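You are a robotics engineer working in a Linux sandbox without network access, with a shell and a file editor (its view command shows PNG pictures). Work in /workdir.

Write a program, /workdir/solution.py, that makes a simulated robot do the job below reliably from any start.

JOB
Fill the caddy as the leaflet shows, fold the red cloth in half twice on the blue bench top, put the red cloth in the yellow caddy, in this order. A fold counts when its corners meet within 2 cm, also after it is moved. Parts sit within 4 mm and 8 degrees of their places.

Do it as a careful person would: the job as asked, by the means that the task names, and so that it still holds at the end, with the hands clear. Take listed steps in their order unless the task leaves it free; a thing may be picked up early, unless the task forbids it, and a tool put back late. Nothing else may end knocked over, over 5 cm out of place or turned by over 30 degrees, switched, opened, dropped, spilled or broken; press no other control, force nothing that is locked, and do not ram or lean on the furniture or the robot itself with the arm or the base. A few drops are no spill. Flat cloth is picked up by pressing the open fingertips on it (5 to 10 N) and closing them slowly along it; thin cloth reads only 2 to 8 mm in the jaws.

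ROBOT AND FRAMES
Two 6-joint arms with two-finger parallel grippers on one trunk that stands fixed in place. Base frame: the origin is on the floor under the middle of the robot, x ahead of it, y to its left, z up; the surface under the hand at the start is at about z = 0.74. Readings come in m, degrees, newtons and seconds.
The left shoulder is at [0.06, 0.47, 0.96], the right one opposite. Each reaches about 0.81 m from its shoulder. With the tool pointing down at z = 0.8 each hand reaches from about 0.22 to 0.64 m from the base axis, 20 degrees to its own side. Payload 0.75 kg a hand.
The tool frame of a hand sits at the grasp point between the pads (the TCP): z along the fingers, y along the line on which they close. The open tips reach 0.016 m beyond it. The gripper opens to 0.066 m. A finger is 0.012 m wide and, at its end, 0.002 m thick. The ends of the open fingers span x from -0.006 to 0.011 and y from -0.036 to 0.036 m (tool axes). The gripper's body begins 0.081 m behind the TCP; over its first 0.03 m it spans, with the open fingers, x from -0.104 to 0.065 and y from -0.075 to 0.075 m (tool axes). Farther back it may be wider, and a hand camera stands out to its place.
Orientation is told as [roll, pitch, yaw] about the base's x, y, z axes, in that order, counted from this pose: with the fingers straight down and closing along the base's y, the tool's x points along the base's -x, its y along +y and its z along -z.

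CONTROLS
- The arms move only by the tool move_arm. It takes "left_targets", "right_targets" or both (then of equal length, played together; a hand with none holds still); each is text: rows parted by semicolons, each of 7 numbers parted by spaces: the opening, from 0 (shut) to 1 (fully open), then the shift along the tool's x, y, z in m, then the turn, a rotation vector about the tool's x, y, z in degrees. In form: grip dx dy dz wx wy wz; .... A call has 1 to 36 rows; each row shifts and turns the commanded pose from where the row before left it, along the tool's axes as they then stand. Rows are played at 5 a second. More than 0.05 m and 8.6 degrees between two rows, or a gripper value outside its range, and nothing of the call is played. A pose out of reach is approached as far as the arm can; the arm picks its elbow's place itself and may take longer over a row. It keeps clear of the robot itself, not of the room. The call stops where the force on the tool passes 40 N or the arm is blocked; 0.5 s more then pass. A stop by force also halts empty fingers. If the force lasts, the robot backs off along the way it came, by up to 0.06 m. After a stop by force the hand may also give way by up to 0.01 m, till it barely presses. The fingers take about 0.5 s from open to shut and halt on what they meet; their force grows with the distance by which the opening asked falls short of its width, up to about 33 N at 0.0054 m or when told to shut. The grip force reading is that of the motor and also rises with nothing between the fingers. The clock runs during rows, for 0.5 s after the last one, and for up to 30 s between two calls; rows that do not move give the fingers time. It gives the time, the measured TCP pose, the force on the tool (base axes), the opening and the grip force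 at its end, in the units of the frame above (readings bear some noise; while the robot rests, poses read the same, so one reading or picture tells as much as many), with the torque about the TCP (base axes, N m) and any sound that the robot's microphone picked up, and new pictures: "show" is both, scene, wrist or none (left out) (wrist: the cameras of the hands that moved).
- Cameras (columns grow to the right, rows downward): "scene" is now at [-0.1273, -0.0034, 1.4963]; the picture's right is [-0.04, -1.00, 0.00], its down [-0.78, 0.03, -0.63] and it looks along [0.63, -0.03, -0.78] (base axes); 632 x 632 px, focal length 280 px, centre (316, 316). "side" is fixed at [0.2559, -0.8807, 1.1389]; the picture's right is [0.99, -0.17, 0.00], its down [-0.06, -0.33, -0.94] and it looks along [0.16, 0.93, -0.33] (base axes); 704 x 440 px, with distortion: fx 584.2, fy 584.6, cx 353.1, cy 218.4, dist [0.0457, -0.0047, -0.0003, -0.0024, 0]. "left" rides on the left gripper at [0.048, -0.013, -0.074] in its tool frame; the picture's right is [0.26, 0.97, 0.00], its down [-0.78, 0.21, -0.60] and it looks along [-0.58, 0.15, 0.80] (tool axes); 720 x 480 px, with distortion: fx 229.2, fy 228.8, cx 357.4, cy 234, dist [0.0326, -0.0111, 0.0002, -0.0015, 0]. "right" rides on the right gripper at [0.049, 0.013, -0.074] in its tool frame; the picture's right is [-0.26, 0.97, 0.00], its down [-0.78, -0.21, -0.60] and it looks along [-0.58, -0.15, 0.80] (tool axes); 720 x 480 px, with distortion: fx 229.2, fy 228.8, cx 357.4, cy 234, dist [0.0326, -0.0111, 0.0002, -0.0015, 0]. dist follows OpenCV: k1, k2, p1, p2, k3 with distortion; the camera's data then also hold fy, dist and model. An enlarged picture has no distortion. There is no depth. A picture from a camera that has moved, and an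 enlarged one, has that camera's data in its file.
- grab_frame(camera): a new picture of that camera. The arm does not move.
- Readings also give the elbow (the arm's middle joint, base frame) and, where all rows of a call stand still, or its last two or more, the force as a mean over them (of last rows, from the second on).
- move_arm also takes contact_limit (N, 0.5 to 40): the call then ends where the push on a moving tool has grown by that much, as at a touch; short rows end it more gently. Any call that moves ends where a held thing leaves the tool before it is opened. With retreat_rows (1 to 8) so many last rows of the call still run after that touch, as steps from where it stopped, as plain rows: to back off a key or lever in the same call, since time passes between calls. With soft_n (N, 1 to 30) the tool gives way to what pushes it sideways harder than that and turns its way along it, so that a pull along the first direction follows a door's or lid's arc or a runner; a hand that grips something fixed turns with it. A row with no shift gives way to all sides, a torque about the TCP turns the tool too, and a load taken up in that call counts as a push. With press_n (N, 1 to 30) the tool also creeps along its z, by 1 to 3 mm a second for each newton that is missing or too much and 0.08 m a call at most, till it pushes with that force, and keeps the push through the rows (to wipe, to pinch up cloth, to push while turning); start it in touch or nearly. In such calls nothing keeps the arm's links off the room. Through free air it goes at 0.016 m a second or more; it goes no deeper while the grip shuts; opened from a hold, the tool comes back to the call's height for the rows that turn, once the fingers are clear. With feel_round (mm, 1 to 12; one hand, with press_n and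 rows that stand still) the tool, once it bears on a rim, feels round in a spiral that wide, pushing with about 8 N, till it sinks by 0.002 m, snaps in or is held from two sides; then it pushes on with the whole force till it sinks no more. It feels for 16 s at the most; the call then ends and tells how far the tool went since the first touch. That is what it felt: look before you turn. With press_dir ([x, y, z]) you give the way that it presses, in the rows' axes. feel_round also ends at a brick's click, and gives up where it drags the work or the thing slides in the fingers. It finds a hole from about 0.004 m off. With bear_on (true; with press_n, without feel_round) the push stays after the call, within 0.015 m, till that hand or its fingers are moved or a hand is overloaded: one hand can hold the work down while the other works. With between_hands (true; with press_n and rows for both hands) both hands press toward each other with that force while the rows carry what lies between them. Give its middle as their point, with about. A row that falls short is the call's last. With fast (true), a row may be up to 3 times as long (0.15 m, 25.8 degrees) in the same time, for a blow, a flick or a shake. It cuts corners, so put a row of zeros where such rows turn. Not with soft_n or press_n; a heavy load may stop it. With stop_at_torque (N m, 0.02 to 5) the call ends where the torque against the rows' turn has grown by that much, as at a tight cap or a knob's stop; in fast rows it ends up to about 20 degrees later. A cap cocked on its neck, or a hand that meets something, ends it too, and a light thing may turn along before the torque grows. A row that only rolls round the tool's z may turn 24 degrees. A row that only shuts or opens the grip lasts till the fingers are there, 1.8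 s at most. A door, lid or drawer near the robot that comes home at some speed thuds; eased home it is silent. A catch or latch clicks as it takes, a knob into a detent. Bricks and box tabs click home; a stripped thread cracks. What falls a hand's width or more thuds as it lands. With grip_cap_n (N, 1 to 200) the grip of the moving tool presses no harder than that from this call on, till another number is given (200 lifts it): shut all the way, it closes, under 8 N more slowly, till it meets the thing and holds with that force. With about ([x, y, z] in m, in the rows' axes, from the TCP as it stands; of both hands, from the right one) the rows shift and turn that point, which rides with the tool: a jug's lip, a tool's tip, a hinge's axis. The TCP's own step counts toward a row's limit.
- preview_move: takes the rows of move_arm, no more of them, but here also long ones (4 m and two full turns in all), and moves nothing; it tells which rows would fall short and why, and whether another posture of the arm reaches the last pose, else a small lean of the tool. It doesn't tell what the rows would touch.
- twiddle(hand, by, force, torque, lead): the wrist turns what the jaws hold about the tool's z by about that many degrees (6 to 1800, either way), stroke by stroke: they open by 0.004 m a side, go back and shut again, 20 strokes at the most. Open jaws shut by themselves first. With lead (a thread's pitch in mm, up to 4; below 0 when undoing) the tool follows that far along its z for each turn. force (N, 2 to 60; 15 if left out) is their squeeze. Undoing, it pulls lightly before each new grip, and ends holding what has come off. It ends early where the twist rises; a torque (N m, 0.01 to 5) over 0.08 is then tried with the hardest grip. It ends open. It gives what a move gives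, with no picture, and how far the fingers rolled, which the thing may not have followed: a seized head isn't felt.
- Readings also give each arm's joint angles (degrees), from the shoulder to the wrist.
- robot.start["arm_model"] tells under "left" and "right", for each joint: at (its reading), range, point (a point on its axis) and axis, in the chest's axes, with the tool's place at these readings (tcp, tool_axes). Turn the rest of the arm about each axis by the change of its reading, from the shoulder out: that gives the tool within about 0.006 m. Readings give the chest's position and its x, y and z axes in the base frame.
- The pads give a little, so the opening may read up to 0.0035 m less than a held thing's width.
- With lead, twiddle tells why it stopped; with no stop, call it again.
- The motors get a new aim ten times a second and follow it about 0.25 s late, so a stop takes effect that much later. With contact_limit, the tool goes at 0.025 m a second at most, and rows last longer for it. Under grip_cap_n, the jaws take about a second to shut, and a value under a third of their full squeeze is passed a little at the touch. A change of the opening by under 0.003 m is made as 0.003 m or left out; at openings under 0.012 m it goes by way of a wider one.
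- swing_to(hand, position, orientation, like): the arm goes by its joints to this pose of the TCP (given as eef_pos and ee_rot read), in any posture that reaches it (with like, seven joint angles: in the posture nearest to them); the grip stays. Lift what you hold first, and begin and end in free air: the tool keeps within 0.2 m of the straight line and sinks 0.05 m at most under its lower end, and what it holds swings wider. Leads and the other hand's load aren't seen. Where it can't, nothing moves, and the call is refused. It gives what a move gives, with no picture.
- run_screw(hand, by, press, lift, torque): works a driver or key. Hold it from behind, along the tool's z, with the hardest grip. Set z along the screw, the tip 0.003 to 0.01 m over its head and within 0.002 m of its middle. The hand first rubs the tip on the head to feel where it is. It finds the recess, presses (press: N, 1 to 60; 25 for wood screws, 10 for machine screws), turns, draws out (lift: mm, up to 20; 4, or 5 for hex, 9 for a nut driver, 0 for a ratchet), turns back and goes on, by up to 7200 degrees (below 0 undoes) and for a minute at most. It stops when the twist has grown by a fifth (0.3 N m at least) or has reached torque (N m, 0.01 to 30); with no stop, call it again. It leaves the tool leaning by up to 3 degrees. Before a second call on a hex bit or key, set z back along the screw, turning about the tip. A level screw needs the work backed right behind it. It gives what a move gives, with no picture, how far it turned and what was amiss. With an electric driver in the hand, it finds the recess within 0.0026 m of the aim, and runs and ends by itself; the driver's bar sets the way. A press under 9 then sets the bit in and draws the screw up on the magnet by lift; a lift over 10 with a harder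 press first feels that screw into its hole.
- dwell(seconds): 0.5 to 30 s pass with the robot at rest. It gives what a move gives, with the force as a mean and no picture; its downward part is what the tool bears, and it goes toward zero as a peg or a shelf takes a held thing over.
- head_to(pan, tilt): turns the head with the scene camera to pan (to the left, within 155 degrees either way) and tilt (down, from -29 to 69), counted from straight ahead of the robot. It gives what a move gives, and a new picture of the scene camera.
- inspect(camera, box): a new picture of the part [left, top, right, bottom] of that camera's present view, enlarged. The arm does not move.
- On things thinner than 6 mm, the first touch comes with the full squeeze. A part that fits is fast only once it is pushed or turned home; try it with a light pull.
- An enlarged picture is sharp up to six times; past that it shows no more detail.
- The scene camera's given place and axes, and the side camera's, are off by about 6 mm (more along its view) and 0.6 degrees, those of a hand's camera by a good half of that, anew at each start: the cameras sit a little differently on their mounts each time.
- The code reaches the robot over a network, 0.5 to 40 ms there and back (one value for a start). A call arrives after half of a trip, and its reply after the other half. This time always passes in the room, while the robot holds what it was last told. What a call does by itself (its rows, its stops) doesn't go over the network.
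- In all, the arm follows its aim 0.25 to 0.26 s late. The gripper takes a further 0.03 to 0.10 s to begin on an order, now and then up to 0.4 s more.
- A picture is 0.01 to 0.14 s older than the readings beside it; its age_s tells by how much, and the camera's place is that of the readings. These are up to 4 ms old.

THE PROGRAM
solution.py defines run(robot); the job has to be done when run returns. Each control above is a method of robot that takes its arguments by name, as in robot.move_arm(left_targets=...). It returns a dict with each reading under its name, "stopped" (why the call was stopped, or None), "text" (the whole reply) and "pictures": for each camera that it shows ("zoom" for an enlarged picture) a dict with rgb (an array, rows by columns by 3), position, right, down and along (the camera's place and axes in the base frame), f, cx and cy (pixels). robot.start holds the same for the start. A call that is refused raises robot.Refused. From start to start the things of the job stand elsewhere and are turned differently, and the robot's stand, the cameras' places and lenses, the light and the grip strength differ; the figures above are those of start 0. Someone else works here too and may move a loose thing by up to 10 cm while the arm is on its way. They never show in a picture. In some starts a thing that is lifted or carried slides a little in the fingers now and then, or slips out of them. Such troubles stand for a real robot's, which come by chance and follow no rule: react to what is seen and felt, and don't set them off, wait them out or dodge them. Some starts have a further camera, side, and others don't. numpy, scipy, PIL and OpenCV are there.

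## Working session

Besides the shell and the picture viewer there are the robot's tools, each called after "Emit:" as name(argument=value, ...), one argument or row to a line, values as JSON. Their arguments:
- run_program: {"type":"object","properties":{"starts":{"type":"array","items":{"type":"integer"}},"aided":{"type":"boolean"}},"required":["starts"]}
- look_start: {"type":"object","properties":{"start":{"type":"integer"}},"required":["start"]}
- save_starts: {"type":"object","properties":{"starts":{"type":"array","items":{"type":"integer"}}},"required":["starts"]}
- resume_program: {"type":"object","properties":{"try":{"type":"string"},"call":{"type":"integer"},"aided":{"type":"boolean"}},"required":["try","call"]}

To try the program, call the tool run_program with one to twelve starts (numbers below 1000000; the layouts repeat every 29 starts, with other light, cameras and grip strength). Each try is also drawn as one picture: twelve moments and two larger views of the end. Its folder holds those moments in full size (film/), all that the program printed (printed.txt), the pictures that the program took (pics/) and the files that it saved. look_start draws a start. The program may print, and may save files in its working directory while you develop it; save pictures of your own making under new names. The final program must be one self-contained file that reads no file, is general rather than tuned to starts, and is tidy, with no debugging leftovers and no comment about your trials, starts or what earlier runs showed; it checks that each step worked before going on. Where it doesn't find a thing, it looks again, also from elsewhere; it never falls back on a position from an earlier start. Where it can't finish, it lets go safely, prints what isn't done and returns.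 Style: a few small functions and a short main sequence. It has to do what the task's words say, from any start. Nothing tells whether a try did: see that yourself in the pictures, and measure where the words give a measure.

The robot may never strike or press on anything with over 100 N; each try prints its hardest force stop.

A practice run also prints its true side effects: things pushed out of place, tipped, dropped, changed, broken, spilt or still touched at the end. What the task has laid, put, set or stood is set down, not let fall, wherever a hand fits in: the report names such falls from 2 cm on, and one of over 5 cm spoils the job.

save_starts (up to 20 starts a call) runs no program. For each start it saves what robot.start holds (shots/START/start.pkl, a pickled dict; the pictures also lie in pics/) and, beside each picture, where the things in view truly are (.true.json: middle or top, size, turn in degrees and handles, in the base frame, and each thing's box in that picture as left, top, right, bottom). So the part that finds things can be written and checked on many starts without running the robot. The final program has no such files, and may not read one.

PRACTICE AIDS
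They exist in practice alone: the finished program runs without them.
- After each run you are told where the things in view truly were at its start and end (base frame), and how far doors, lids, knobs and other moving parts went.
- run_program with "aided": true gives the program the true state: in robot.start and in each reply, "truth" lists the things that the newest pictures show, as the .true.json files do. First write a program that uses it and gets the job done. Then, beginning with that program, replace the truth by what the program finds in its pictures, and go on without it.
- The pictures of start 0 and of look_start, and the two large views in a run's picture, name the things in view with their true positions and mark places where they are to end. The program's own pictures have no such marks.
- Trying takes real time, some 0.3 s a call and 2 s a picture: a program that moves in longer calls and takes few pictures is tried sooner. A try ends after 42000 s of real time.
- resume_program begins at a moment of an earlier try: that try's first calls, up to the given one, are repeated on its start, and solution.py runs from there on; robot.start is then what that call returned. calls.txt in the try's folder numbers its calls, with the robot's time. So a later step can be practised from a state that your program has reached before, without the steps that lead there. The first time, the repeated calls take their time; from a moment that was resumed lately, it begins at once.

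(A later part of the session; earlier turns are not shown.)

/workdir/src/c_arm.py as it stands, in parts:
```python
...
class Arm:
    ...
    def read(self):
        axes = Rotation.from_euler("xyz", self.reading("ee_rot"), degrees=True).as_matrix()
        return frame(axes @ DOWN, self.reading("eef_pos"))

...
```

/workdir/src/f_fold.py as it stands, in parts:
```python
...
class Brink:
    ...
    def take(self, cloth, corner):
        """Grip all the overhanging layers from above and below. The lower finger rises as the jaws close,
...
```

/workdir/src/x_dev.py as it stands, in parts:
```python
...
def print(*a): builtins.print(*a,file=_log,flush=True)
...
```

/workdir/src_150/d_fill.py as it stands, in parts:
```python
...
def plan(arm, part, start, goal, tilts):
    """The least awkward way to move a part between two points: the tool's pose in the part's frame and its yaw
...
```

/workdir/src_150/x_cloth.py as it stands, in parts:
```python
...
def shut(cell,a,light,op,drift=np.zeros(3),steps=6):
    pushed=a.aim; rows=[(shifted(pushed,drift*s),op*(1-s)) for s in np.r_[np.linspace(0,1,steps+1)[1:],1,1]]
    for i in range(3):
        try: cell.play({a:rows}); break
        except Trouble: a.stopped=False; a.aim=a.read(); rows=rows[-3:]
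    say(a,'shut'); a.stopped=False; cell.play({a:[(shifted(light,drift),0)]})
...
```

Emit:
run_program(
  starts=[120,178,339,340,341,342,343,344,345,346,347,348],
  aided=true,
)

```text
start 120: the program ran to its end; ended at 882 s after 741 calls; force stops 6, the hardest at 62 N; side effects: none; picture: runs/154_start120/film.png
truly, at the start (base frame, m): red capped bottle middle [0.252, -0.052, 0.782], turned -31.0 degrees; green capped bottle middle [0.256, 0.159, 0.782], turned 145.0 degrees; blue capped bottle middle [0.381, -0.259, 0.782], turned -142.0 degrees; purple capped bottle middle [0.441, 0.159, 0.782], turned 21.0 degrees; small spirit bottle middle [0.338, 0.136, 0.785], turned -162.0 degrees; thermometer case middle [0.622, 0.222, 0.807], turned -84.0 degrees; black labelling marker middle [0.617, 0.27, 0.807], turned -84.0 degrees; red cloth middle [0.404, 0.432, 0.741], its own corners [[0.226, 0.61, 0.741], [0.275, 0.23, 0.742], [0.573, 0.26, 0.741], [0.523, 0.638, 0.741]], 100% lying open; blue bench top top [0.56, 0.305, 0.74], turned -90.0 degrees; yellow caddy top [0.468, -0.044, 0.745], turned -177.0 degrees; yellow caddy middle [0.44, -0.045, 0.757], turned -177.0 degrees; pen stand middle [0.62, 0.246, 0.755], turned -84.0 degrees; leaflet middle [0.776, 0.413, 0.873], turned -86.0 degrees
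truly, at the end (base frame, m): red capped bottle middle [0.335, 0.032, 0.787], turned -34.0 degrees; green capped bottle middle [0.343, -0.014, 0.787], turned 125.0 degrees; blue capped bottle middle [0.352, -0.062, 0.787], turned -103.0 degrees; purple capped bottle middle [0.36, -0.108, 0.787], turned 57.0 degrees; small spirit bottle middle [0.367, -0.145, 0.789], turned 158.0 degrees; thermometer case middle [0.389, -0.171, 0.807], turned -137.0 degrees; black labelling marker middle [0.354, -0.177, 0.807], turned -137.0 degrees; red cloth middle [0.428, 0.655, 0.746], its own corners [[0.349, 0.741, 0.746], [0.345, 0.724, 0.741], [0.347, 0.739, 0.743], [0.345, 0.726, 0.745]], 27% lying open; blue bench top top [0.56, 0.305, 0.74], turned -90.0 degrees; yellow caddy top [0.478, -0.045, 0.745], turned -170.0 degrees; blue cool pack middle [0.31, -0.705, 0.748], turned -6.0 degrees

start 178: the program ran to its end; ended at 1139 s after 943 calls; force stops 0; side effects: none; picture: runs/154_start178/film.png
truly, at the start (base frame, m): red capped bottle middle [0.252, -0.052, 0.782], turned -31.0 degrees; green capped bottle middle [0.256, 0.159, 0.782], turned 145.0 degrees; blue capped bottle middle [0.381, -0.259, 0.782], turned -142.0 degrees; purple capped bottle middle [0.441, 0.159, 0.782], turned 21.0 degrees; small spirit bottle middle [0.338, 0.136, 0.785], turned -162.0 degrees; thermometer case middle [0.622, 0.222, 0.807], turned -84.0 degrees; black labelling marker middle [0.617, 0.27, 0.807], turned -84.0 degrees; red cloth middle [0.404, 0.432, 0.741], its own corners [[0.226, 0.61, 0.741], [0.275, 0.23, 0.742], [0.573, 0.26, 0.741], [0.523, 0.638, 0.741]], 100% lying open; blue bench top top [0.56, 0.305, 0.74], turned -90.0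 degrees; yellow caddy top [0.468, -0.044, 0.745], turned -177.0 degrees; yellow caddy middle [0.44, -0.045, 0.757], turned -177.0 degrees; pen stand middle [0.62, 0.246, 0.755], turned -84.0 degrees; leaflet middle [0.776, 0.413, 0.873], turned -86.0 degrees
truly, at the end (base frame, m): red capped bottle middle [0.329, 0.033, 0.787], turned -43.0 degrees; green capped bottle middle [0.333, -0.012, 0.787], turned 132.0 degrees; blue capped bottle middle [0.339, -0.06, 0.787], turned -114.0 degrees; purple capped bottle middle [0.343, -0.107, 0.787], turned 61.0 degrees; small spirit bottle middle [0.346, -0.144, 0.789], turned -174.0 degrees; thermometer case middle [0.366, -0.172, 0.807], turned 174.0 degrees; black labelling marker middle [0.331, -0.176, 0.807], turned -74.0 degrees; red cloth middle [0.456, -0.042, 0.755], its own corners [[0.54, -0.124, 0.752], [0.538, -0.112, 0.746], [0.536, -0.124, 0.747], [0.537, -0.112, 0.749]], 26% lying open; blue bench top top [0.56, 0.305, 0.74], turned -90.0 degrees; yellow caddy top [0.466, -0.053, 0.745], turned -175.0 degrees; blue cool pack middle [0.31, -0.705, 0.748], turned -6.0 degrees

start 339: the program ran to its end; ended at 832 s after 717 calls; force stops 0; side effects: none; picture: runs/154_start339/film.png
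truly, at the start (base frame, m): red capped bottle middle [0.25, -0.37, 0.782], turned -162.0 degrees; green capped bottle middle [0.357, -0.086, 0.782], turned -113.0 degrees; blue capped bottle middle [0.317, -0.362, 0.782], turned -67.0 degrees; purple capped bottle middle [0.346, -0.226, 0.782], turned -123.0 degrees; small spirit bottle middle [0.342, -0.148, 0.785], turned -35.0 degrees; thermometer case middle [0.61, -0.069, 0.807], turned -84.0 degrees; black labelling marker middle [0.606, -0.021, 0.807], turned -84.0 degrees; red cloth middle [0.397, 0.171, 0.741], its own corners [[0.242, 0.369, 0.741], [0.245, -0.014, 0.742], [0.543, -0.021, 0.741], [0.541, 0.361, 0.741]], 100% lying open; blue bench top top [0.56, 0.055, 0.74], turned -90.0 degrees; yellow caddy top [0.567, -0.257, 0.745], turned 178.0 degrees; yellow caddy middle [0.539, -0.256, 0.757], turned 178.0 degrees
truly, at the end (base frame, m): red capped bottle middle [0.47, -0.14, 0.787], turned -149.0 degrees; green capped bottle middle [0.462, -0.186, 0.787], turned -150.0 degrees; blue capped bottle middle [0.455, -0.232, 0.787], turned -62.0 degrees; purple capped bottle middle [0.445, -0.279, 0.787], turned -167.0 degrees; small spirit bottle middle [0.438, -0.317, 0.789], turned -72.0 degrees; thermometer case middle [0.451, -0.35, 0.807], turned -111.0 degrees; black labelling marker middle [0.416, -0.344, 0.807], turned -156.0 degrees; red cloth middle [0.576, -0.266, 0.755], its own corners [[0.649, -0.355, 0.75], [0.648, -0.338, 0.746], [0.644, -0.349, 0.747], [0.65, -0.348, 0.748]], 25% lying open; blue bench top top [0.56, 0.055, 0.74], turned -90.0 degrees; yellow caddy top [0.579, -0.259, 0.745], turned 171.0 degrees

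start 340: the program ran to its end; ended at 689 s after 620 calls; force stops 0; side effects: none; picture: runs/154_start340/film.png
truly, at the start (base frame, m): red capped bottle middle [0.276, -0.443, 0.782], turned 178.0 degrees; green capped bottle middle [0.284, -0.244, 0.782], turned 101.0 degrees; blue capped bottle middle [0.326, -0.587, 0.782], turned 141.0 degrees; purple capped bottle middle [0.334, -0.172, 0.782], turned 89.0 degrees; small spirit bottle middle [0.439, -0.173, 0.785], turned -179.0 degrees; thermometer case middle [0.614, -0.236, 0.807], turned -87.0 degrees; black labelling marker middle [0.612, -0.188, 0.807], turned -87.0 degrees; red cloth middle [0.377, 0.079, 0.741], its own corners [[0.209, 0.266, 0.741], [0.237, -0.115, 0.742], [0.536, -0.102, 0.741], [0.508, 0.278, 0.741]], 100% lying open; blue bench top top [0.56, -0.045, 0.74], turned -90.0 degrees; yellow caddy top [0.447, -0.434, 0.745], turned 91.0 degrees; yellow caddy middle [0.447, -0.406, 0.757], turned 91.0 degrees
truly, at the end (base frame, m): red capped bottle middle [0.561, -0.339, 0.787], turned 141.0 degrees; green capped bottle middle [0.514, -0.332, 0.787], turned 117.0 degrees; blue capped bottle middle [0.467, -0.326, 0.787], turned -132.0 degrees; purple capped bottle middle [0.42, -0.32, 0.787], turned 62.0 degrees; small spirit bottle middle [0.383, -0.317, 0.789], turned 164.0 degrees; thermometer case middle [0.351, -0.331, 0.807], turned -83.0 degrees; black labelling marker middle [0.355, -0.296, 0.808], turned -100.0 degrees; red cloth middle [0.445, -0.455, 0.757], its own corners [[0.352, -0.521, 0.751], [0.36, -0.51, 0.746], [0.35, -0.519, 0.748], [0.357, -0.519, 0.749]], 25% lying open; blue bench top top [0.56, -0.045, 0.74], turned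 -90.0 degrees; yellow caddy top [0.447, -0.453, 0.745], turned 83.0 degrees; yellow caddy middle [0.45, -0.425, 0.757], turned 83.0 degrees

start 341: the program ran to its end; ended at 835 s after 726 calls; force stops 0; side effects: none; picture: runs/154_start341/film.png
truly, at the start (base frame, m): red capped bottle middle [0.297, -0.306, 0.782], turned -107.0 degrees; green capped bottle middle [0.274, -0.135, 0.782], turned -90.0 degrees; blue capped bottle middle [0.319, -0.209, 0.782], turned -173.0 degrees; purple capped bottle middle [0.34, -0.522, 0.782], turned 178.0 degrees; small spirit bottle middle [0.29, -0.4, 0.785], turned 161.0 degrees; thermometer case middle [0.663, -0.127, 0.807], turned -81.0 degrees; black labelling marker middle [0.655, -0.08, 0.807], turned -81.0 degrees; red cloth middle [0.388, 0.114, 0.741], its own corners [[0.209, 0.29, 0.741], [0.261, -0.089, 0.742], [0.558, -0.057, 0.741], [0.506, 0.321, 0.741]], 100% lying open; blue bench top top [0.56, 0.005, 0.74], turned -90.0 degrees; yellow caddy top [0.554, -0.321, 0.745], turned 172.0 degrees; yellow caddy middle [0.526, -0.317, 0.757], turned 172.0 degrees
truly, at the end (base frame, m): red capped bottle middle [0.48, -0.193, 0.787], turned -96.0 degrees; green capped bottle middle [0.466, -0.238, 0.787], turned -157.0 degrees; blue capped bottle middle [0.452, -0.283, 0.787], turned 166.0 degrees; purple capped bottle middle [0.437, -0.327, 0.787], turned -153.0 degrees; small spirit bottle middle [0.425, -0.365, 0.789], turned 143.0 degrees; thermometer case middle [0.433, -0.398, 0.807], turned -116.0 degrees; black labelling marker middle [0.4, -0.388, 0.807], turned -73.0 degrees; red cloth middle [0.574, -0.333, 0.752], its own corners [[0.625, -0.431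, 0.752], [0.623, -0.422, 0.746], [0.619, -0.435, 0.747], [0.624, -0.429, 0.75]], 27% lying open; blue bench top top [0.56, 0.005, 0.74], turned -90.0 degrees; yellow caddy top [0.572, -0.326, 0.745], turned 163.0 degrees

start 342: the program ran to its end; ended at 704 s after 635 calls; force stops 0; side effects: none; picture: runs/154_start342/film.png
truly, at the start (base frame, m): red capped bottle middle [0.268, -0.536, 0.782], turned 158.0 degrees; green capped bottle middle [0.476, -0.12, 0.782], turned 154.0 degrees; blue capped bottle middle [0.276, -0.342, 0.782], turned -62.0 degrees; purple capped bottle middle [0.237, -0.421, 0.782], turned -87.0 degrees; small spirit bottle middle [0.385, -0.136, 0.785], turned 146.0 degrees; thermometer case middle [0.615, -0.082, 0.807], turned -71.0 degrees; black labelling marker middle [0.599, -0.037, 0.807], turned -71.0 degrees; red cloth middle [0.385, 0.134, 0.741], its own corners [[0.227, 0.329, 0.741], [0.236, -0.053, 0.742], [0.534, -0.055, 0.741], [0.526, 0.327, 0.741]], 100% lying open; blue bench top top [0.56, 0.005, 0.74], turned -90.0 degrees; yellow caddy top [0.453, -0.36, 0.745], turned 12.0 degrees; yellow caddy middle [0.48, -0.354, 0.757], turned 12.0 degrees; pen stand middle [0.607, -0.06, 0.755], turned -71.0 degrees; leaflet middle [0.773, 0.085, 0.873], turned -90.0 degrees
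truly, at the end (base frame, m): red capped bottle middle [0.599, -0.426, 0.787], turned 179.0 degrees; green capped bottle middle [0.589, -0.381, 0.787], turned 129.0 degrees; blue capped bottle middle [0.578, -0.335, 0.787], turned -82.0 degrees; purple capped bottle middle [0.567, -0.288, 0.787], turned -83.0 degrees; small spirit bottle middle [0.559, -0.252, 0.789], turned 117.0 degrees; thermometer case middle [0.535, -0.228, 0.807], turned -68.0 degrees; black labelling marker middle [0.568, -0.219, 0.807], turned -119.0 degrees; red cloth middle [0.453, -0.359, 0.752], its own corners [[0.35, -0.296, 0.749], [0.36, -0.316, 0.746], [0.358, -0.3, 0.746], [0.354, -0.313, 0.749]], 27% lying open; blue bench top top [0.56, 0.005, 0.74], turned -90.0 degrees; yellow caddy top [0.452, -0.359, 0.745], turned 13.0 degrees

start 343: the program ran to its end; ended at 924 s after 795 calls; force stops 1, the hardest at 40 N; side effects: none; picture: runs/154_start343/film.png
truly, at the start (base frame, m): red capped bottle middle [0.28, -0.271, 0.782], turned 38.0 degrees; green capped bottle middle [0.263, -0.107, 0.782], turned -157.0 degrees; blue capped bottle middle [0.361, -0.404, 0.782], turned 89.0 degrees; purple capped bottle middle [0.434, -0.023, 0.782], turned 118.0 degrees; small spirit bottle middle [0.528, -0.03, 0.785], turned 12.0 degrees; thermometer case middle [0.597, 0.017, 0.807], turned -102.0 degrees; black labelling marker middle [0.607, 0.064, 0.807], turned -102.0 degrees; red cloth middle [0.386, 0.219, 0.741], its own corners [[0.214, 0.403, 0.741], [0.25, 0.022, 0.742], [0.548, 0.041, 0.741], [0.513, 0.421, 0.741]], 100% lying open; blue bench top top [0.56, 0.105, 0.74], turned -90.0 degrees; yellow caddy top [0.51, -0.223,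 0.745], turned 166.0 degrees; yellow caddy middle [0.483, -0.216, 0.757], turned 166.0 degrees; pen stand middle [0.602, 0.04, 0.755], turned -102.0 degrees
truly, at the end (base frame, m): red capped bottle middle [0.438, -0.079, 0.787], turned 1.0 degrees; green capped bottle middle [0.422, -0.123, 0.787], turned 162.0 degrees; blue capped bottle middle [0.405, -0.167, 0.787], turned 114.0 degrees; purple capped bottle middle [0.389, -0.211, 0.787], turned 108.0 degrees; small spirit bottle middle [0.376, -0.246, 0.789], turned 16.0 degrees; thermometer case middle [0.382, -0.281, 0.807], turned -108.0 degrees; black labelling marker middle [0.349, -0.268, 0.807], turned -144.0 degrees; red cloth middle [0.53, -0.216, 0.751], its own corners [[0.569, -0.321, 0.752], [0.576, -0.312, 0.746], [0.567, -0.326, 0.748], [0.572, -0.313, 0.749]], 27% lying open; blue bench top top [0.56, 0.105, 0.74], turned -90.0 degrees; yellow caddy top [0.524, -0.218, 0.745], turned 159.0 degrees; blue cool pack middle [0.31, -0.905, 0.748], turned -6.0 degrees

start 344: the program ran to its end; ended at 774 s after 660 calls; force stops 0; side effects: none; picture: runs/154_start344/film.png
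truly, at the start (base frame, m): red capped bottle middle [0.274, -0.332, 0.782], turned -130.0 degrees; green capped bottle middle [0.273, -0.052, 0.782], turned -88.0 degrees; blue capped bottle middle [0.34, -0.419, 0.782], turned 169.0 degrees; purple capped bottle middle [0.272, -0.188, 0.782], turned 21.0 degrees; small spirit bottle middle [0.237, -0.244, 0.785], turned 54.0 degrees; thermometer case middle [0.599, -0.02, 0.807], turned -84.0 degrees; black labelling marker middle [0.595, 0.028, 0.807], turned -84.0 degrees; red cloth middle [0.403, 0.221, 0.741], its own corners [[0.24, 0.412, 0.741], [0.259, 0.03, 0.742], [0.557, 0.036, 0.741], [0.538, 0.417, 0.741]], 100% lying open; blue bench top top [0.56, 0.105, 0.74], turned -90.0 degrees; yellow caddy top [0.455, -0.172, 0.745], turned -90.0 degrees; yellow caddy middle [0.455, -0.2, 0.757], turned -90.0 degrees
truly, at the end (base frame, m): red capped bottle middle [0.369, -0.296, 0.787], turned -128.0 degrees; green capped bottle middle [0.415, -0.291, 0.787], turned -125.0 degrees; blue capped bottle middle [0.462, -0.287, 0.787], turned -177.0 degrees; purple capped bottle middle [0.51, -0.282, 0.787], turned 5.0 degrees; small spirit bottle middle [0.547, -0.277, 0.789], turned 64.0 degrees; thermometer case middle [0.575, -0.257, 0.807], turned -140.0 degrees; black labelling marker middle [0.578, -0.291, 0.808], turned -118.0 degrees; red cloth middle [0.462, -0.148, 0.751], its own corners [[0.528, -0.058, 0.752], [0.527, -0.06, 0.746], [0.527, -0.061, 0.748], [0.527, -0.065, 0.75]], 27% lying open; blue bench top top [0.56, 0.105, 0.74], turned -90.0 degrees; yellow caddy top [0.455, -0.158, 0.745], turned -84.0 degrees; blue cool pack middle [0.31, -0.905, 0.748], turned -6.0 degrees

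start 345: the program ran to its end; ended at 576 s after 523 calls; force stops 1, the hardest at 40 N; side effects: none; picture: runs/154_start345/film.png
truly, at the start (base frame, m): red capped bottle middle [0.277, -0.309, 0.782], turned 68.0 degrees; green capped bottle middle [0.304, -0.063, 0.782], turned 6.0 degrees; blue capped bottle middle [0.363, -0.399, 0.782], turned 19.0 degrees; purple capped bottle middle [0.257, -0.128, 0.782], turned -161.0 degrees; small spirit bottle middle [0.481, -0.031, 0.785], turned 89.0 degrees; thermometer case middle [0.607, -0.024, 0.807], turned -87.0 degrees; black labelling marker middle [0.605, 0.024, 0.807], turned -87.0 degrees; red cloth middle [0.414, 0.266, 0.741], its own corners [[0.259, 0.464, 0.741], [0.261, 0.082, 0.742], [0.56, 0.074, 0.741], [0.558, 0.456, 0.741]], 100% lying open; blue bench top top [0.56, 0.105, 0.74], turned -90.0 degrees; yellow caddy top [0.445, -0.22, 0.745], turned 0.0 degrees; yellow caddy middle [0.473, -0.22, 0.757], turned 0.0 degrees; pen stand middle [0.606, 0.0, 0.755], turned -87.0 degrees; leaflet middle [0.75, 0.1, 0.873], turned -89.0 degrees
truly, at the end (base frame, m): red capped bottle middle [0.573, -0.319, 0.787], turned 48.0 degrees; green capped bottle middle [0.572, -0.272, 0.787], turned -35.0 degrees; blue capped bottle middle [0.574, -0.226, 0.787], turned 40.0 degrees; purple capped bottle middle [0.573, -0.179, 0.787], turned 171.0 degrees; small spirit bottle middle [0.572, -0.142, 0.789], turned 62.0 degrees; thermometer case middle [0.636, 0.034, 0.748], turned -174.0 degrees; black labelling marker middle [0.591, -0.111, 0.807], turned -118.0 degrees; red cloth middle [0.414, 0.266, 0.741], its own corners [[0.259, 0.464, 0.741], [0.261,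 0.082, 0.742], [0.56, 0.074, 0.741], [0.558, 0.456, 0.741]], 100% lying open; blue bench top top [0.56, 0.105, 0.74], turned -90.0 degrees; yellow caddy top [0.445, -0.22, 0.745], turned 0.0 degrees; blue cool pack middle [0.31, -0.905, 0.748], turned -6.0 degrees

start 346: the program ran to its end; ended at 1249 s after 1045 calls; force stops 0; side effects: none; picture: runs/154_start346/film.png
truly, at the start (base frame, m): red capped bottle middle [0.286, -0.228, 0.782], turned -8.0 degrees; green capped bottle middle [0.275, -0.078, 0.782], turned -94.0 degrees; blue capped bottle middle [0.281, -0.354, 0.782], turned 61.0 degrees; purple capped bottle middle [0.536, -0.022, 0.782], turned -164.0 degrees; small spirit bottle middle [0.361, -0.014, 0.785], turned -85.0 degrees; thermometer case middle [0.612, 0.018, 0.807], turned -93.0 degrees; black labelling marker middle [0.615, 0.066, 0.807], turned -93.0 degrees; red cloth middle [0.413, 0.227, 0.741], its own corners [[0.25, 0.419, 0.741], [0.268, 0.037, 0.742], [0.566, 0.041, 0.741], [0.549, 0.423, 0.741]], 100% lying open; blue bench top top [0.56, 0.105, 0.74], turned -90.0 degrees; yellow caddy top [0.515, -0.244, 0.745], turned 166.0 degrees; pen stand middle [0.613, 0.042, 0.755], turned -93.0 degrees; yellow caddy middle [0.488, -0.237, 0.757], turned 166.0 degrees; leaflet middle [0.79, 0.27, 0.873], turned -93.0 degrees
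truly, at the end (base frame, m): red capped bottle middle [0.416, -0.116, 0.787], turned -17.0 degrees; green capped bottle middle [0.405, -0.162, 0.787], turned -113.0 degrees; blue capped bottle middle [0.393, -0.208, 0.787], turned 72.0 degrees; purple capped bottle middle [0.38, -0.254, 0.787], turned -135.0 degrees; small spirit bottle middle [0.372, -0.289, 0.789], turned -115.0 degrees; thermometer case middle [0.381, -0.322, 0.807], turned -145.0 degrees; black labelling marker middle [0.347, -0.314, 0.808], turned -140.0 degrees; red cloth middle [0.464, 0.179, 0.742], its own corners [[0.31, 0.368, 0.741], [0.337, -0.007, 0.742], [0.587, -0.004, 0.742], [0.592, 0.367, 0.741]], 96% lying open; blue bench top top [0.56, 0.105, 0.74], turned -90.0 degrees; yellow caddy top [0.515, -0.244, 0.745], turned 166.0 degrees; blue cool pack middle [0.31, -0.905, 0.748], turned -6.0 degrees

start 347: the program ran to its end; ended at 772 s after 650 calls; force stops 0; side effects: none; picture: runs/154_start347/film.png
truly, at the start (base frame, m): red capped bottle middle [0.336, -0.406, 0.782], turned -97.0 degrees; green capped bottle middle [0.446, -0.541, 0.782], turned -136.0 degrees; blue capped bottle middle [0.352, -0.307, 0.782], turned -153.0 degrees; purple capped bottle middle [0.453, -0.121, 0.782], turned -34.0 degrees; small spirit bottle middle [0.337, -0.247, 0.785], turned 89.0 degrees; thermometer case middle [0.589, -0.17, 0.807], turned -99.0 degrees; black labelling marker middle [0.596, -0.122, 0.807], turned -99.0 degrees; red cloth middle [0.419, 0.154, 0.741], its own corners [[0.247, 0.337, 0.741], [0.284, -0.044, 0.742], [0.582, -0.024, 0.741], [0.545, 0.356, 0.741]], 100% lying open; blue bench top top [0.56, 0.005, 0.74],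 turned -90.0 degrees; yellow caddy top [0.593, -0.339, 0.745], turned -178.0 degrees; yellow caddy middle [0.565, -0.34, 0.757], turned -178.0 degrees; pen stand middle [0.593, -0.146, 0.755], turned -99.0 degrees
truly, at the end (base frame, m): red capped bottle middle [0.476, -0.23, 0.787], turned -96.0 degrees; green capped bottle middle [0.475, -0.276, 0.787], turned -130.0 degrees; blue capped bottle middle [0.474, -0.323, 0.787], turned -159.0 degrees; purple capped bottle middle [0.472, -0.371, 0.787], turned -75.0 degrees; small spirit bottle middle [0.471, -0.408, 0.789], turned 59.0 degrees; thermometer case middle [0.489, -0.439, 0.807], turned -125.0 degrees; black labelling marker middle [0.454, -0.439, 0.808], turned -125.0 degrees; red cloth middle [0.603, -0.331, 0.753], its own corners [[0.683, -0.416, 0.751], [0.68, -0.405, 0.746], [0.676, -0.421, 0.748], [0.682, -0.406, 0.749]], 26% lying open; blue bench top top [0.56, 0.005, 0.74], turned -90.0 degrees; yellow caddy top [0.601, -0.331, 0.745], turned 179.0 degrees

start 348: the program ran to its end; ended at 758 s after 672 calls; force stops 0; side effects: none; picture: runs/154_start348/film.png
truly, at the start (base frame, m): red capped bottle middle [0.466, -0.406, 0.782], turned 95.0 degrees; green capped bottle middle [0.276, -0.023, 0.782], turned 20.0 degrees; blue capped bottle middle [0.278, -0.134, 0.782], turned -75.0 degrees; purple capped bottle middle [0.255, -0.233, 0.782], turned -173.0 degrees; small spirit bottle middle [0.432, -0.023, 0.785], turned -126.0 degrees; thermometer case middle [0.602, 0.0, 0.807], turned -98.0 degrees; black labelling marker middle [0.609, 0.048, 0.807], turned -98.0 degrees; red cloth middle [0.384, 0.258, 0.741], its own corners [[0.206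, 0.435, 0.741], [0.256, 0.056, 0.742], [0.553, 0.086, 0.741], [0.503, 0.464, 0.741]], 100% lying open; blue bench top top [0.56, 0.105, 0.74], turned -90.0 degrees; yellow caddy top [0.455, -0.172, 0.745], turned -90.0 degrees; yellow caddy middle [0.455, -0.2, 0.757], turned -90.0 degrees; pen stand middle [0.606, 0.024, 0.755], turned -98.0 degrees
truly, at the end (base frame, m): red capped bottle middle [0.369, -0.298, 0.787], turned 118.0 degrees; green capped bottle middle [0.416, -0.293, 0.787], turned 1.0 degrees; blue capped bottle middle [0.463, -0.289, 0.787], turned -112.0 degrees; purple capped bottle middle [0.511, -0.284, 0.787], turned 158.0 degrees; small spirit bottle middle [0.548, -0.28, 0.789], turned -115.0 degrees; thermometer case middle [0.576, -0.258, 0.807], turned 175.0 degrees; black labelling marker middle [0.579, -0.293, 0.807], turned -103.0 degrees; red cloth middle [0.449, -0.171, 0.753], its own corners [[0.519, -0.085, 0.752], [0.507, -0.083, 0.746], [0.524, -0.084, 0.747], [0.511, -0.085, 0.749]], 26% lying open; blue bench top top [0.56, 0.105, 0.74], turned -90.0 degrees; yellow caddy top [0.455, -0.161, 0.745], turned -84.0 degrees; blue cool pack middle [0.31, -0.905, 0.748], turned -6.0 degrees
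```

```bash
cd /workdir; python3 sm.py 154 | sed -E 's/\{[^}]*\}//g'; for r in runs/154_*; do echo $r $(grep -E "^(C prepat|F fold2|C in)" $r/log.txt | sed -E 's/^C (prepat|in) [0-9.]+ \[[-0-9]+, [-0-9]+, ([0-9]+)\].* S ([0-9]+) .*/\1 z\2 S\3;/; s/^F fold2 \[\[[-0-9]+, [-0-9]+, ([0-9]+)\].* S ([0-9]+) .*/f2 z\1 S\2;/'); done
```

```text
120 L4 ~pu0 ~th0 ~ma1 FILL@397 1h  Q-4/-2 f1:15/14 prepat:19 d[0,-2] f2:19 4h turn:18  <ped in row 4 (left hand): the force on the too>   turn:18   <ped in row 2 (left hand): the force on the too> turn:18  <ped in row 4 (left hand): the force on the too> 2h Stopped, because the step 'Brink' doesn't work
178 L4 ~pu2 %gr+ ~th0  <ped in row 7 (right hand): the held thing left> ~th89 ~th3 %th- ~ma0 FILL@599 1h  Q0/1 f1:13/11 prepat:13 d[3,-1] f2:13 4h turn:12 prepat:12 in:14 bay:14 3h bay:14 The job is done.
339 L20 %re+ %sp+ ~th0 ~ma1 FILL@403  Q-6/-10 f1:11/11 prepat:13 d[7,-1] f2:14 2h turn:12 prepat:11 in:18 bay:18 2h bay:17 The job is done.
340 L21 FILL@311 Q-2/0 f1:14/16 prepat:16 d[4,1] f2:16 1h turn:16 prepat:13 in:16 bay:16 1h bay:14 The job is done.
341 L22  <ped in row 5 (right hand): the held thing left> ~th1 ~ma1 FILL@375  Q0/2 f1:12/11 prepat:12 d[1,2] f2:12 3h turn:12 prepat:13 in:14 bay:14 2h bay:14 The job is done.
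342 L23 ~ma1 %ma+ FILL@335   Q-1/0 f1:15/14 prepat:17 d[0,0] f2:16 1h turn:18 prepat:18 in:23 bay:23 1h bay:23 The job is done.
343 L24 %gr+  <ped in row 7 (right hand): the held thing left> ~th1 ~ma1 FILL@419   <ped in row 1 (right hand): the force on the to>  Q-12/-4 f1:15/14 prepat:17 d[-5,-1] f2:17 2h turn:16 prepat:16 in:16 bay:16 2h bay:17 The job is done.
344 L25 ~th1 ~ma2 FILL@374  Q-1/1 f1:10/10 prepat:13 d[0,1] f2:12 2h turn:9 prepat:8 in:7 bay:7 2h bay:7 The job is done.
345 L26  <ped in row 6 (right hand): the held thing left>  <ped in row 6 (right hand): the held thing left>  <ped in row 9 (right hand): the held thing left>  <fingers missed the thermometer> ~ma1 %ma+ Stopped, because not in its hole: thermometer
346 L27 ~th0 ~ma1 FILL@383  Q25/-9  Q13/-5  Q2/-8   Q-13/-12  Q3/-10  Q12/6  Q21/-9 <fingers don't get hold of the cloth's middle>  Q-14/-6  Q2/-6  Q-12/-10  Q4/-8  Q-30/-6  Q1/-8 <nd has fallen short of its aim> <nd has fallen short of its aim> Stopped, because the step 'first fold' doesn't work
347 L28 %ma+ FILL@325  Q2/6 f1:14/12 prepat:15 d[3,2] f2:16 2h turn:16 prepat:15 in:15 bay:15 4h bay:17 The job is done.
348 L0 ~th2 ~ma1 FILL@357 Q-1/-1 f1:16/13 prepat:14 d[-3,3] f2:14 2h turn:14 prepat:20 in:14 bay:14 2h bay:17 The job is done.
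runs/154_start120 prepat z6 S19; f2 z6 S19;
runs/154_start178 prepat z6 S13; f2 z6 S13; prepat z11 S12; in z12 S14;
runs/154_start339 prepat z7 S13; f2 z6 S14; prepat z10 S11; in z10 S18;
runs/154_start340 prepat z6 S16; f2 z6 S16; prepat z16 S13; in z12 S16;
runs/154_start341 prepat z7 S12; f2 z7 S12; prepat z12 S13; in z12 S14;
runs/154_start342 prepat z6 S17; f2 z6 S16; prepat z11 S18; in z9 S23;
runs/154_start343 prepat z8 S17; f2 z8 S17; prepat z12 S16; in z12 S16;
runs/154_start344 prepat z13 S13; f2 z12 S12; prepat z12 S8; in z12 S7;
runs/154_start345
runs/154_start346
runs/154_start347 prepat z4 S15; f2 z5 S16; prepat z11 S15; in z11 S15;
runs/154_start348 prepat z12 S14; f2 z10 S14; prepat z24 S20; in z12 S14;
```

```bash
cd /workdir && sed -n '/SAVE turned/,$p' runs/154_start120/log.txt | cut -c1-230 | head -60; echo; sed -n '/cand thermometer/,$p' runs/154_start345/log.txt | grep -v "^  low" | cut -c1-200 | head -70
```

```text
SAVE turned 766.3
C see 767.3 [345, 749, 6] rel [[-4, -17, -5], [-2, -2, -3], [-4, -15, -1]] S 18 pairs 16 15 0.776 0.27 
  seen [[1, 0], [0, 1], [27, 27], [8, -3]] box-own [-9, 0] [20, -168] size [171, 183] 6
brink 0.9337
felt [-0. -1.] [0, 2, 1] [0.2, 0.9, 15.6]
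STOP 780.8 stopped in row 4 (left hand): the force on the tool passed its limit at 40 N (the readings [([0.3344, 0.939, 0.7364], [-1.7, -5.0, 1.4])]
stopped in row 4 (left hand): the force on the tool passed its limit at 40 N (the readings are from after the stop); the commanded pose is now the measured one; trying again
STOP 782.9 stopped in row 2 (left hand): the force on the tool passed its limit at 40 N (the readings [([0.3289, 0.9416, 0.7399], [-2.9, -15.2, 6.5])]
STOP 784.9 stopped (left hand): the force on the tool passed its limit at 50 N (the readings are from [([0.3361, 0.928, 0.7421], [-2.9, -14.3, 4.7])]
C see 785.9 [345, 749, 6] rel [[-4, -17, -5], [-2, -2, -3], [-4, -15, -1]] S 18 pairs 16 15 0.776 0.27 
  seen [[0, 0], [0, 0], [26, 26], [8, -4]] box-own [-9, 0] [20, -168] size [170, 183] 6
brink 0.9335
STOP 787.0 stopped (left hand): the force on the tool passed its limit at 57 N (the readings are from [([0.3336, 0.9281, 0.7435], [3.1, -0.3, -9.5])]
STOP 791.8 stopped in row 2 (left hand): the force on the tool passed its limit at 62 N (the readings [([0.3315, 0.9358, 0.758], [-2.6, -13.3, 5.6])]
stopped in row 2 (left hand): the force on the tool passed its limit at 62 N (the readings are from after the stop); the commanded pose is now the measured one; trying again
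C see 798.4 [345, 749, 6] rel [[-4, -17, -5], [-2, -2, -3], [-4, -15, -1]] S 18 pairs 16 15 0.776 0.27 
  seen [[1, 0], [0, 1], [27, 27], [8, -3]] box-own [-9, 0] [20, -168] size [171, 183] 6
brink 0.9337
felt [-0. -1.] [0, 1, 0] [1.4, 1.1, 14.2]
STOP 812.1 stopped in row 4 (left hand): the force on the tool passed its limit at 40 N (the readings [([0.3332, 0.9384, 0.7392], [-1.2, -6.1, 1.2])]
stopped in row 4 (left hand): the force on the tool passed its limit at 40 N (the readings are from after the stop); the commanded pose is now the measured one; trying again
Traceback (most recent call last):
  File "solution.py", line 2126, in run
    step(cell)
    ~~~~^^^^^^
  File "solution.py", line 2100, in put_away
    persist(cell, lay_in, persist(cell, Brink, CORNER_GRIP), errors, till=lambda: in_bay(cell))
                          ~~~~~~~^^^^^^^^^^^^^^^^^^^^^^^^^^
  File "solution.py", line 2055, in persist
    raise Trouble(f"the step '{step.__name__.replace('_', ' ')}' doesn't work")
<run_path>.Trouble: the step 'Brink' doesn't work

over 176 0.4
goal [ 0.438 -0.037] [np.int64(0)]
haul right 2.03 13 [-0.043 -0.122  0.029] [-180.    0.] [0.444 0.012] -81
calib right 99 [-1.2  0.1  2.2 -0.3  0.  -0.1]
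wall r t 832.5 [ 0.34  -0.25   0.768] [-0.5 -0.5 -1.3  0.3  0.3  0.1] F [0.4, 1.4, 8.8] gap 0.0036 33.2
hauled r t 840.3 [0.313 0.035 0.772] [-4.2  1.5  2.6 -0.3 -0.4  2. ] F [-10.6, -17.3, -0.4] gap 0.0047 32.5
led -5 r t 841.8 [0.316 0.036 0.775] [-0.7  2.2  5.8  0.3  0.3 -4.2] F [4.8, 13.6, -6.1] gap 0.0058 32.9
caddy [0.447 0.028] -75.0 off plan [ 3. 17.  6.] seen [-0. -0.  0.] [[0, 0, 0, 0], [-1, 0, 0, 0], [0, 1, 0, 0], [0, 1, 0, 0], [-1, -1, 0, 0], [0, 0, 0, 0], [-1, -1, 0, 0]]
haul left 0.59 21 [-0.037 -0.122  0.029] [0. 0.] [ 0.438 -0.037] -177
calib left 141 [-0.5  0.1  0.7  0.2 -0.   0.1]
wall l t 860.6 [0.32  0.034 0.766] [ 0.3  1.9 -2.7  0.   0.3 -0.1] F [6.0, -10.3, 10.3] gap 0.0036 32.8
hauled l t 873.9 [0.475 0.094 0.772] [ 6.   6.4  2.8  0.7 -0.3  2.1] F [-15.4, 17.8, 0.4] gap 0.0047 33.4
led -5 l t 875.4 [0.466 0.087 0.768] [-2.2 -0.2 -0.7 -0.2  0.4 -3.8] F [21.3, -17.2, -8.7] gap 0.0058 33.4
caddy [ 0.448 -0.041] -170.0 off plan [10. -5.  7.] seen [ 0.  1. -0.] [[-1, -1, 0, 0], [-1, 0, 0, 0], [0, -2, 0, 0], [0, -2, 0, 0], [-1, 0, 0, 0], [-1, 0, 0, 0], [0, -1, 0, 0]]
Stopped, because the step 'Brink' doesn't work. Not done: put the cloth in the caddy, check it all.

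cand thermometer 0.003 0.52 [ 0.609 -0.021  0.743] [-0.001 -0.     1.   ]
cand thermometer 0.06 0.55 [ 0.614 -0.021  0.744] [-0.05  -0.001  0.999]
loc thermometer [ 0.608 -0.021  0.744] (array([ 2.6,  0.9, -0.9]), 177, 0)
plan right [ 0.38 -0.04  0.74] [40. 40. 90.] 
take thermometer right 0.65 [-2.6 -3.8  4.3  0.1 -0.3  0. ]
shut r t 253.1 [ 0.605 -0.024  0.863] [-0.2  0.9  0.3 -0.1  0.1  0.2] F [-2.9, -2.2, 2.4] gap 0.0148 21.0
STOP 255.3 stopped in row 6 (right hand): the held thing left the tool; the commanded pose is now the [([0.6035, -0.0341, 0.9267], [-13.4, -11.4, -3.3])]
opened r t 256.9 [ 0.6   -0.03   0.929] [ 0.1 -0.3  0.2 -0.1 -0.1  0. ] F [-11.7, -10.0, -3.2] gap 0.0151 0.1
stopped in row 6 (right hand): the held thing left the tool; the commanded pose is now the measured one; trying again
over 181 0.6
cand thermometer 0.003 0.53 [ 0.608 -0.021  0.743] [-0.001 -0.     1.   ]
cand thermometer 0.06 0.55 [ 0.613 -0.021  0.745] [-0.062  0.001  0.998]
cand thermometer 0.003 0.2 [ 0.514 -0.145  0.742] [0.003 0.002 1.   ]
cand thermometer 0.06 0.25 [ 0.511 -0.147  0.744] [0.03  0.023 0.999]
cand thermometer 0.003 0.18 [0.575 0.168 0.742] [ 0.002 -0.003  1.   ]
cand thermometer 0.06 0.16 [0.572 0.161 0.74 ] [0.057 0.061 0.997]
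cand thermometer 0.003 0.2 [ 0.5   -0.268  0.741] [ 0.003 -0.001  1.   ]
cand thermometer 0.06 0.25 [ 0.519 -0.272  0.744] [-0.057 -0.008  0.998]
cand thermometer 0.003 0.46 [ 0.609 -0.019  0.739] [-0.002  0.     1.   ]
cand thermometer 0.06 0.51 [ 0.612 -0.017  0.739] [-0.03  -0.017  0.999]
cand thermometer 0.003 0.17 [ 0.505 -0.151  0.742] [-0.001 -0.     1.   ]
cand thermometer 0.06 0.17 [ 0.506 -0.15   0.742] [-0.011 -0.009  1.   ]
cand thermometer 0.003 0.1 [ 0.462 -0.504  0.74 ] [0.    0.001 1.   ]
cand thermometer 0.06 0.11 [ 0.474 -0.522  0.744] [-0.033  0.049  0.998]
cand thermometer 0.003 0.13 [0.57  0.099 0.742] [ 0.002 -0.001  1.   ]
cand thermometer 0.06 0.13 [0.577 0.103 0.742] [-0.049 -0.035  0.998]
cand thermometer 0.003 0.7 [0.607 0.029 0.745] [0.001 0.    1.   ]
cand thermometer 0.06 0.71 [0.612 0.027 0.744] [-0.035  0.011  0.999]
cand thermometer 0.003 0.07 [ 0.579 -0.418  0.745] [-0.002  0.002  1.   ]
cand thermometer 0.06 0.09 [ 0.581 -0.386  0.74 ] [-0.047 -0.064  0.997]
cand thermometer 0.003 0.23 [ 0.511 -0.093  0.743] [-0.001 -0.     1.   ]
cand thermometer 0.06 0.23 [ 0.518 -0.096  0.743] [-0.061  0.03   0.998]
cand thermometer 0.003 0.21 [0.594 0.181 0.743] [-0.002  0.     1.   ]
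cand thermometer 0.06 0.21 [0.599 0.179 0.743] [-0.042  0.017  0.999]
cand thermometer 0.003 0.14 [0.572 0.127 0.739] [0.002 0.003 1.   ]
cand thermometer 0.06 0.16 [0.564 0.139 0.74 ] [ 0.054 -0.07   0.996]
cand thermometer 0.003 0.14 [ 0.516 -0.276  0.742] [0.    0.001 1.   ]
cand thermometer 0.06 0.39 [ 0.511 -0.286  0.742] [0.065 0.085 0.994]
cand thermometer 0.003 0.15 [0.788 0.275 0.742] [0.002 0.002 1.   ]
cand thermometer 0.06 0.19 [0.801 0.262 0.74 ] [-0.057  0.038  0.998]
cand thermometer 0.1 0.38 [ 0.651 -0.247  0.733] [-0.458  0.882  0.109]
cand thermometer 0.1 0.61 [ 0.619 -0.021  0.754] [ 1.    -0.026 -0.018]
cand thermometer 0.1 0.24 [0.584 0.175 0.758] [ 0.978  0.198 -0.068]
cand thermometer 0.1 0.17 [ 0.339 -0.594  0.744] [-0.973  0.226  0.044]
cand thermometer 0.1 0.28 [ 0.792 -0.019  0.755] [-0.993 -0.108 -0.039]
cand thermometer 0.1 0.06 [ 0.734 -0.964  0.76 ] [-0.81   0.582 -0.068]
cand thermometer 0.1 0.01 [ 0.55  -0.752  0.739] [-0.009  0.995  0.098]
cand thermometer 0.1 0.41 [ 0.641 -0.003  0.75 ] [ 0.89   0.456 -0.023]
cand thermometer 0.1 0.32 [ 0.684 -0.26   0.741] [-0.687  0.722  0.082]
cand thermometer 0.1 0.09 [ 0.658 -0.546  0.748] [ 0.767 -0.642  0.019]
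cand thermometer 0.1 0.26 [0.587 0.033 0.743] [ 0.968 -0.24   0.073]
cand thermometer 0.1 0.08 [ 0.755 -0.62   0.748] [-0.867  0.497  0.025]
cand thermometer 0.1 0.41 [0.723 0.318 0.738] [-0.389 -0.917  0.088]
cand thermometer 0.1 0.36 [ 0.34  -0.575  0.74 ] [0.99  0.107 0.091]
cand thermometer 0.1 0.14 [ 0.801 -0.604  0.745] [-0.935  0.353  0.015]
cand thermometer 0.1 0.23 [ 0.622 -0.568  0.748] [ 1.    0.03 -0.  ]
loc thermometer [ 0.606 -0.021  0.745] (array([1.5, 0.3, 0. ]), 173, 0)
plan right [ 0.38 -0.04  0.74] [40. 40. 90.] 
take thermometer right 0.69 [-1.4 -4.5  3.3 -0.  -0.5  0. ]
shut r t 316.9 [ 0.605 -0.025  0.863] [ 1.1 -0.2  0.5 -0.  -0.2  0.2] F [-9.5, -8.3, 1.6] gap 0.0148 21.0
STOP 319.5 stopped in row 9 (right hand): the held thing left the tool; the commanded pose is now the [([0.5972, -0.0375, 0.9679], [-9.8, -7.8, -3.5])]
opened r t 321.0 [ 0.594 -0.033  0.97 ] [ 0.3  0.2  0.5  0.1 -0.1  0. ] F [11.6, 10.4, 4.4] gap 0.0148 0.2
stopped in row 9 (right hand): the held thing left the tool; the commanded pose is now the measured one; trying again
over 180 0.6
cand thermometer 0.003 0.55 [ 0.627 -0.029  0.744] [-0.002  0.002  1.   ]
cand thermometer 0.06 0.61 [ 0.622 -0.029  0.743] [ 0.073 -0.004  0.997]
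cand thermometer 0.003 0.19 [ 0.512 -0.145  0.745] [-0.     0.002  1.   ]
cand thermometer 0.06 0.21 [ 0.52  -0.15   0.745] [-0.048  0.047  0.998]
cand thermometer 0.003 0.18 [0.573 0.17  0.744] [ 0.001 -0.001  1.   ]
cand thermometer 0.06 0.18 [0.571 0.169 0.741] [ 0.053 -0.003  0.999]
```

```bash
cd /workdir && cat > t99.py <<'E'
import glob,re,collections
n=collections.Counter()
for r in range(100,156):
  for d in sorted(glob.glob(f'runs/{r}_*')):
    try: L=open(d+'/log.txt').read().split('\n')
    except: continue
    part=None
    for i,l in enumerate(L):
        if l.startswith('SAVE fill'): break
        if l.startswith('loc '): part=l.split()[1]; loc=l
        if l.startswith('plan '): plan=l
        if l.startswith('take '): take=l
        if l.startswith('shut ') and part: shut=l; n[part,float(re.search(r'\[ ?([\d.]+)',loc)[1])>.57]+=1
        if part and l.startswith('STOP') and 'left the tool' in l:
            print(d[5:].replace('start',''),part,re.search(r'row \d+|$',l)[0],'lift' if L[i-1].startswith('shut') else L[i-1][:8],re.search(r'\[.*?\]',loc)[0],plan.split('] ')[1],take.split(' ',3)[3][:22],shut.split('gap')[1])
print(n)
E
python3 t99.py; grep -h "^pat l" runs/154_*/log.txt | awk '{print}' | cut -c1-130; grep -h "^C pat" runs/154_*/log.txt | grep -oE "'inF', \[[^]]*\]" | tr '\n' ' '
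```

```text
110_28 spirit row 7 lift [ 0.334 -0.26   0.739] [ 0. 40.  0.] 0.72 [ 0.2  0.9  1.6    0.0179 21.3
110_3 thermometer row 6 lift [ 0.438 -0.124  0.745] [ 0. 40. 30.] 0.9 [ 1.8 -1.4  1.2  0  0.0146 23.6
110_3 thermometer row 6 lift [ 0.441 -0.125  0.744] [ 0. 40. 30.] 0.91 [ 1.2 -1.3  1.8    0.0146 23.3
115_152 red row 5 lift [ 0.375 -0.157  0.74 ] [ 0. 40.  0.] 0.9 [-2.9 -2.2 -1.5 -0  0.0288 22.8
117_196 red row 9 lift [ 0.298 -0.305  0.739] [ 0. 30. 40.] 0.95 [-0.2  0.5 -1.5    0.027 24.4
121_223 thermometer row 5 lift [ 0.574 -0.327  0.744] [ 0. 20. 20.] 0.71 [-2.3 -0.1  4.3    0.0147 22.7
133_6 green row 5 lift [ 0.405 -0.257  0.76 ] [  60. -257.  -90. 0.8 [ 4.7  1.5 -4.7  0  0.0255 23.5
133_7 thermometer row 6 lift [ 0.497 -0.648  0.749] [  60.   53. -120. 0.86 [ 14.2 -10.1   4.  0.0146 23.9
133_9 blue row 6 lift [ 0.534 -0.314  0.76 ] [ 60. -99.  45. 0.87 [ 5.6 -2.5  0.9 -  0.0253 23.2
134_250 thermometer row 7 lift [ 0.418 -0.081  0.742] [ 0. 50. 30. 0.93 [ 3.2  0.2  3.2    0.0146 22.5
144_282 purple row 5 lift [ 0.326 -0.177  0.74 ] [ 0. 50. 30. 1.0 [ 0.7  1.4 -0.3 -0  0.0261 24.0
145_297 spirit row 5 lift [ 0.251 -0.18   0.739] [  0.  60. 320. 0.78 [-1.1 -2.5 -0.1 -  0.0176 24.5
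145_297 spirit row 6 lift [ 0.245 -0.151  0.754] [  90. -255.   60. 0.7 [-0.7 -1.2 -4.5  1  0.0238 23.4
150_318 red row 6 lift [ 0.337 -0.399  0.739] [ 0. 10. 30. 0.87 [-0.4  1.4 -1.5 -  0.0269 21.9
150_321 thermometer row 10 lift [ 0.567 -0.078  0.743] [20. 40. 40. 0.72 [-5.3  1.   3.1    0.0147 23.5
154_178 thermometer row 7 lift [ 0.476 -0.132  0.746] [ 0. 40. 50. 0.9 [-1.  -1.3  1.2 -0  0.0146 22.6
154_341 thermometer row 5 lift [ 0.672 -0.134  0.741] [38. 30. 20. 0.76 [-7.2 -0.7  5.8    0.0146 24.2
154_343 thermometer row 7 lift [0.605 0.011 0.744] [ 46.  40. 340. 0.73 [-4.4 -2.9  2.6 -  0.0147 22.1
154_345 spirit row 6 lift [ 0.48  -0.028  0.74 ] [20. 50. 30. 0.78 [ 2.5 -1.2 -1.9 -  0.018 24.1
154_345 thermometer row 6 lift [ 0.608 -0.021  0.744] [40. 40. 90. 0.65 [-2.6 -3.8  4.3    0.0148 21.0
154_345 thermometer row 9 lift [ 0.606 -0.021  0.745] [40. 40. 90. 0.69 [-1.4 -4.5  3.3 -  0.0148 21.0
Counter({('purple', False): 206, ('blue', False): 199, ('red', False): 197, ('green', False): 191, ('spirit', False): 186, ('thermometer', True): 172, ('marker', True): 171, ('marker', False): 136, ('thermometer', False): 122, ('spirit', True): 1})
pat l t 619.3 [0.486 0.613 0.761] [-1.  -0.3  2.3 -0.2 -0.3 -0.1] F [4.2, 1.3, 7.8] gap 0.0061 0.0
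pat l t 806.0 [0.485 0.605 0.761] [ 0.4 -0.7  1.8  0.  -0.1 -0. ] F [-0.8, -1.5, 9.1] gap 0.0067 0.3
pat l t 1039.5 [ 0.31  -0.076  0.767] [ 1.4  0.6  3.3 -0.1 -0.1  0.7] F [2.5, -5.2, 4.2] gap 0.0067 0.0
pat l t 570.2 [0.432 0.344 0.76 ] [ 1.  -0.1  0.9 -0.3 -0.4 -0. ] F [1.9, -2.2, 9.3] gap 0.0056 0.0
pat l t 752.5 [ 0.316 -0.077  0.769] [ 1.4 -0.4  4.5 -0.4  0.  -0.1] F [1.3, -5.6, 6.6] gap 0.007 0.1
pat l t 486.8 [0.427 0.236 0.76 ] [-0.7 -0.2  0.6 -0.  -0.4  0.2] F [2.4, -1.0, 5.9] gap 0.0062 0.1
pat l t 638.6 [ 0.308 -0.072  0.768] [-2.3  0.2  4.2  0.1  0.4 -0.1] F [-5.7, 12.1, 9.7] gap 0.0059 0.0
pat l t 531.0 [0.417 0.281 0.76 ] [-0.7  0.7  0.6 -0.3  0.2 -0.2] F [0.9, -1.5, 8.6] gap 0.0072 0.0
pat l t 754.3 [ 0.31  -0.069  0.767] [ 0.  -1.2  3.4 -0.5 -0.3  0.2] F [-1.1, 2.2, 7.1] gap 0.0068 0.1
pat l t 514.6 [0.427 0.284 0.76 ] [ 1.9  0.9  0.9  0.2 -0.5  0.3] F [1.0, -1.0, 7.7] gap 0.0072 0.1
pat l t 662.8 [ 0.306 -0.07   0.77 ] [-1.4 -0.6  6.3 -0.1  0.2 -0.1] F [-3.1, 4.4, 10.4] gap 0.0062 0.0
pat l t 661.0 [0.429 0.378 0.761] [-0.3  0.6  1.7 -0.  -0.  -0.2] F [1.8, -1.0, 9.0] gap 0.0069 0.0
pat l t 845.7 [ 0.298 -0.074  0.768] [ 0.6 -2.1  4.1 -0.7 -0.5  0.1] F [-8.3, 19.7, 3.6] gap 0.0057 0.1
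pat l t 528.4 [0.419 0.384 0.759] [-1.6 -1.   0.5 -0.1  0.3 -0.5] F [-3.5, 0.7, 9.4] gap 0.0059 0.0
pat l t 705.6 [ 0.301 -0.075  0.769] [-1.1 -2.5  4.6 -0.3  0.2 -0.4] F [-8.7, 20.2, 7.0] gap 0.0056 0.0
pat l t 466.5 [0.418 0.271 0.761] [-1.3 -1.9  1.9 -0.1  0.   0.1] F [-1.9, 0.8, 8.8] gap 0.0059 0.2
pat l t 647.0 [ 0.307 -0.074  0.767] [-0.6  0.9  2.8  0.1  0.3 -0.1] F [-0.3, -1.0, 5.7] gap 0.0066 0.0
pat l t 524.1 [0.429 0.39  0.76 ] [ 0.4  1.1  1.4 -0.   0.2 -0. ] F [0.4, 1.8, 7.4] gap 0.0007 0.0
pat l t 692.3 [ 0.302 -0.07   0.768] [-0.1  0.7  3.5 -0.1  0.  -0.1] F [-1.7, 4.4, 8.9] gap 0.0054 0.1
'inF', [24, -13] 'inF', [23, 1] 'inF', [-21, 15] 'inF', [24, -16] 'inF', [-30, 13] 'inF', [19, -6] 'inF', [-16, 21] 'inF', [22, -14] 'inF', [-28, 16] 'inF', [20, -7] 'inF', [-26, 14] 'inF', [24, -6] 'inF', [-23, 19] 'inF', [21, -10] 'inF', [-31, 25] 'inF', [22, -6] 'inF', [-22, 15] 'inF', [15, -16] 'inF', [-16, 7] 
```

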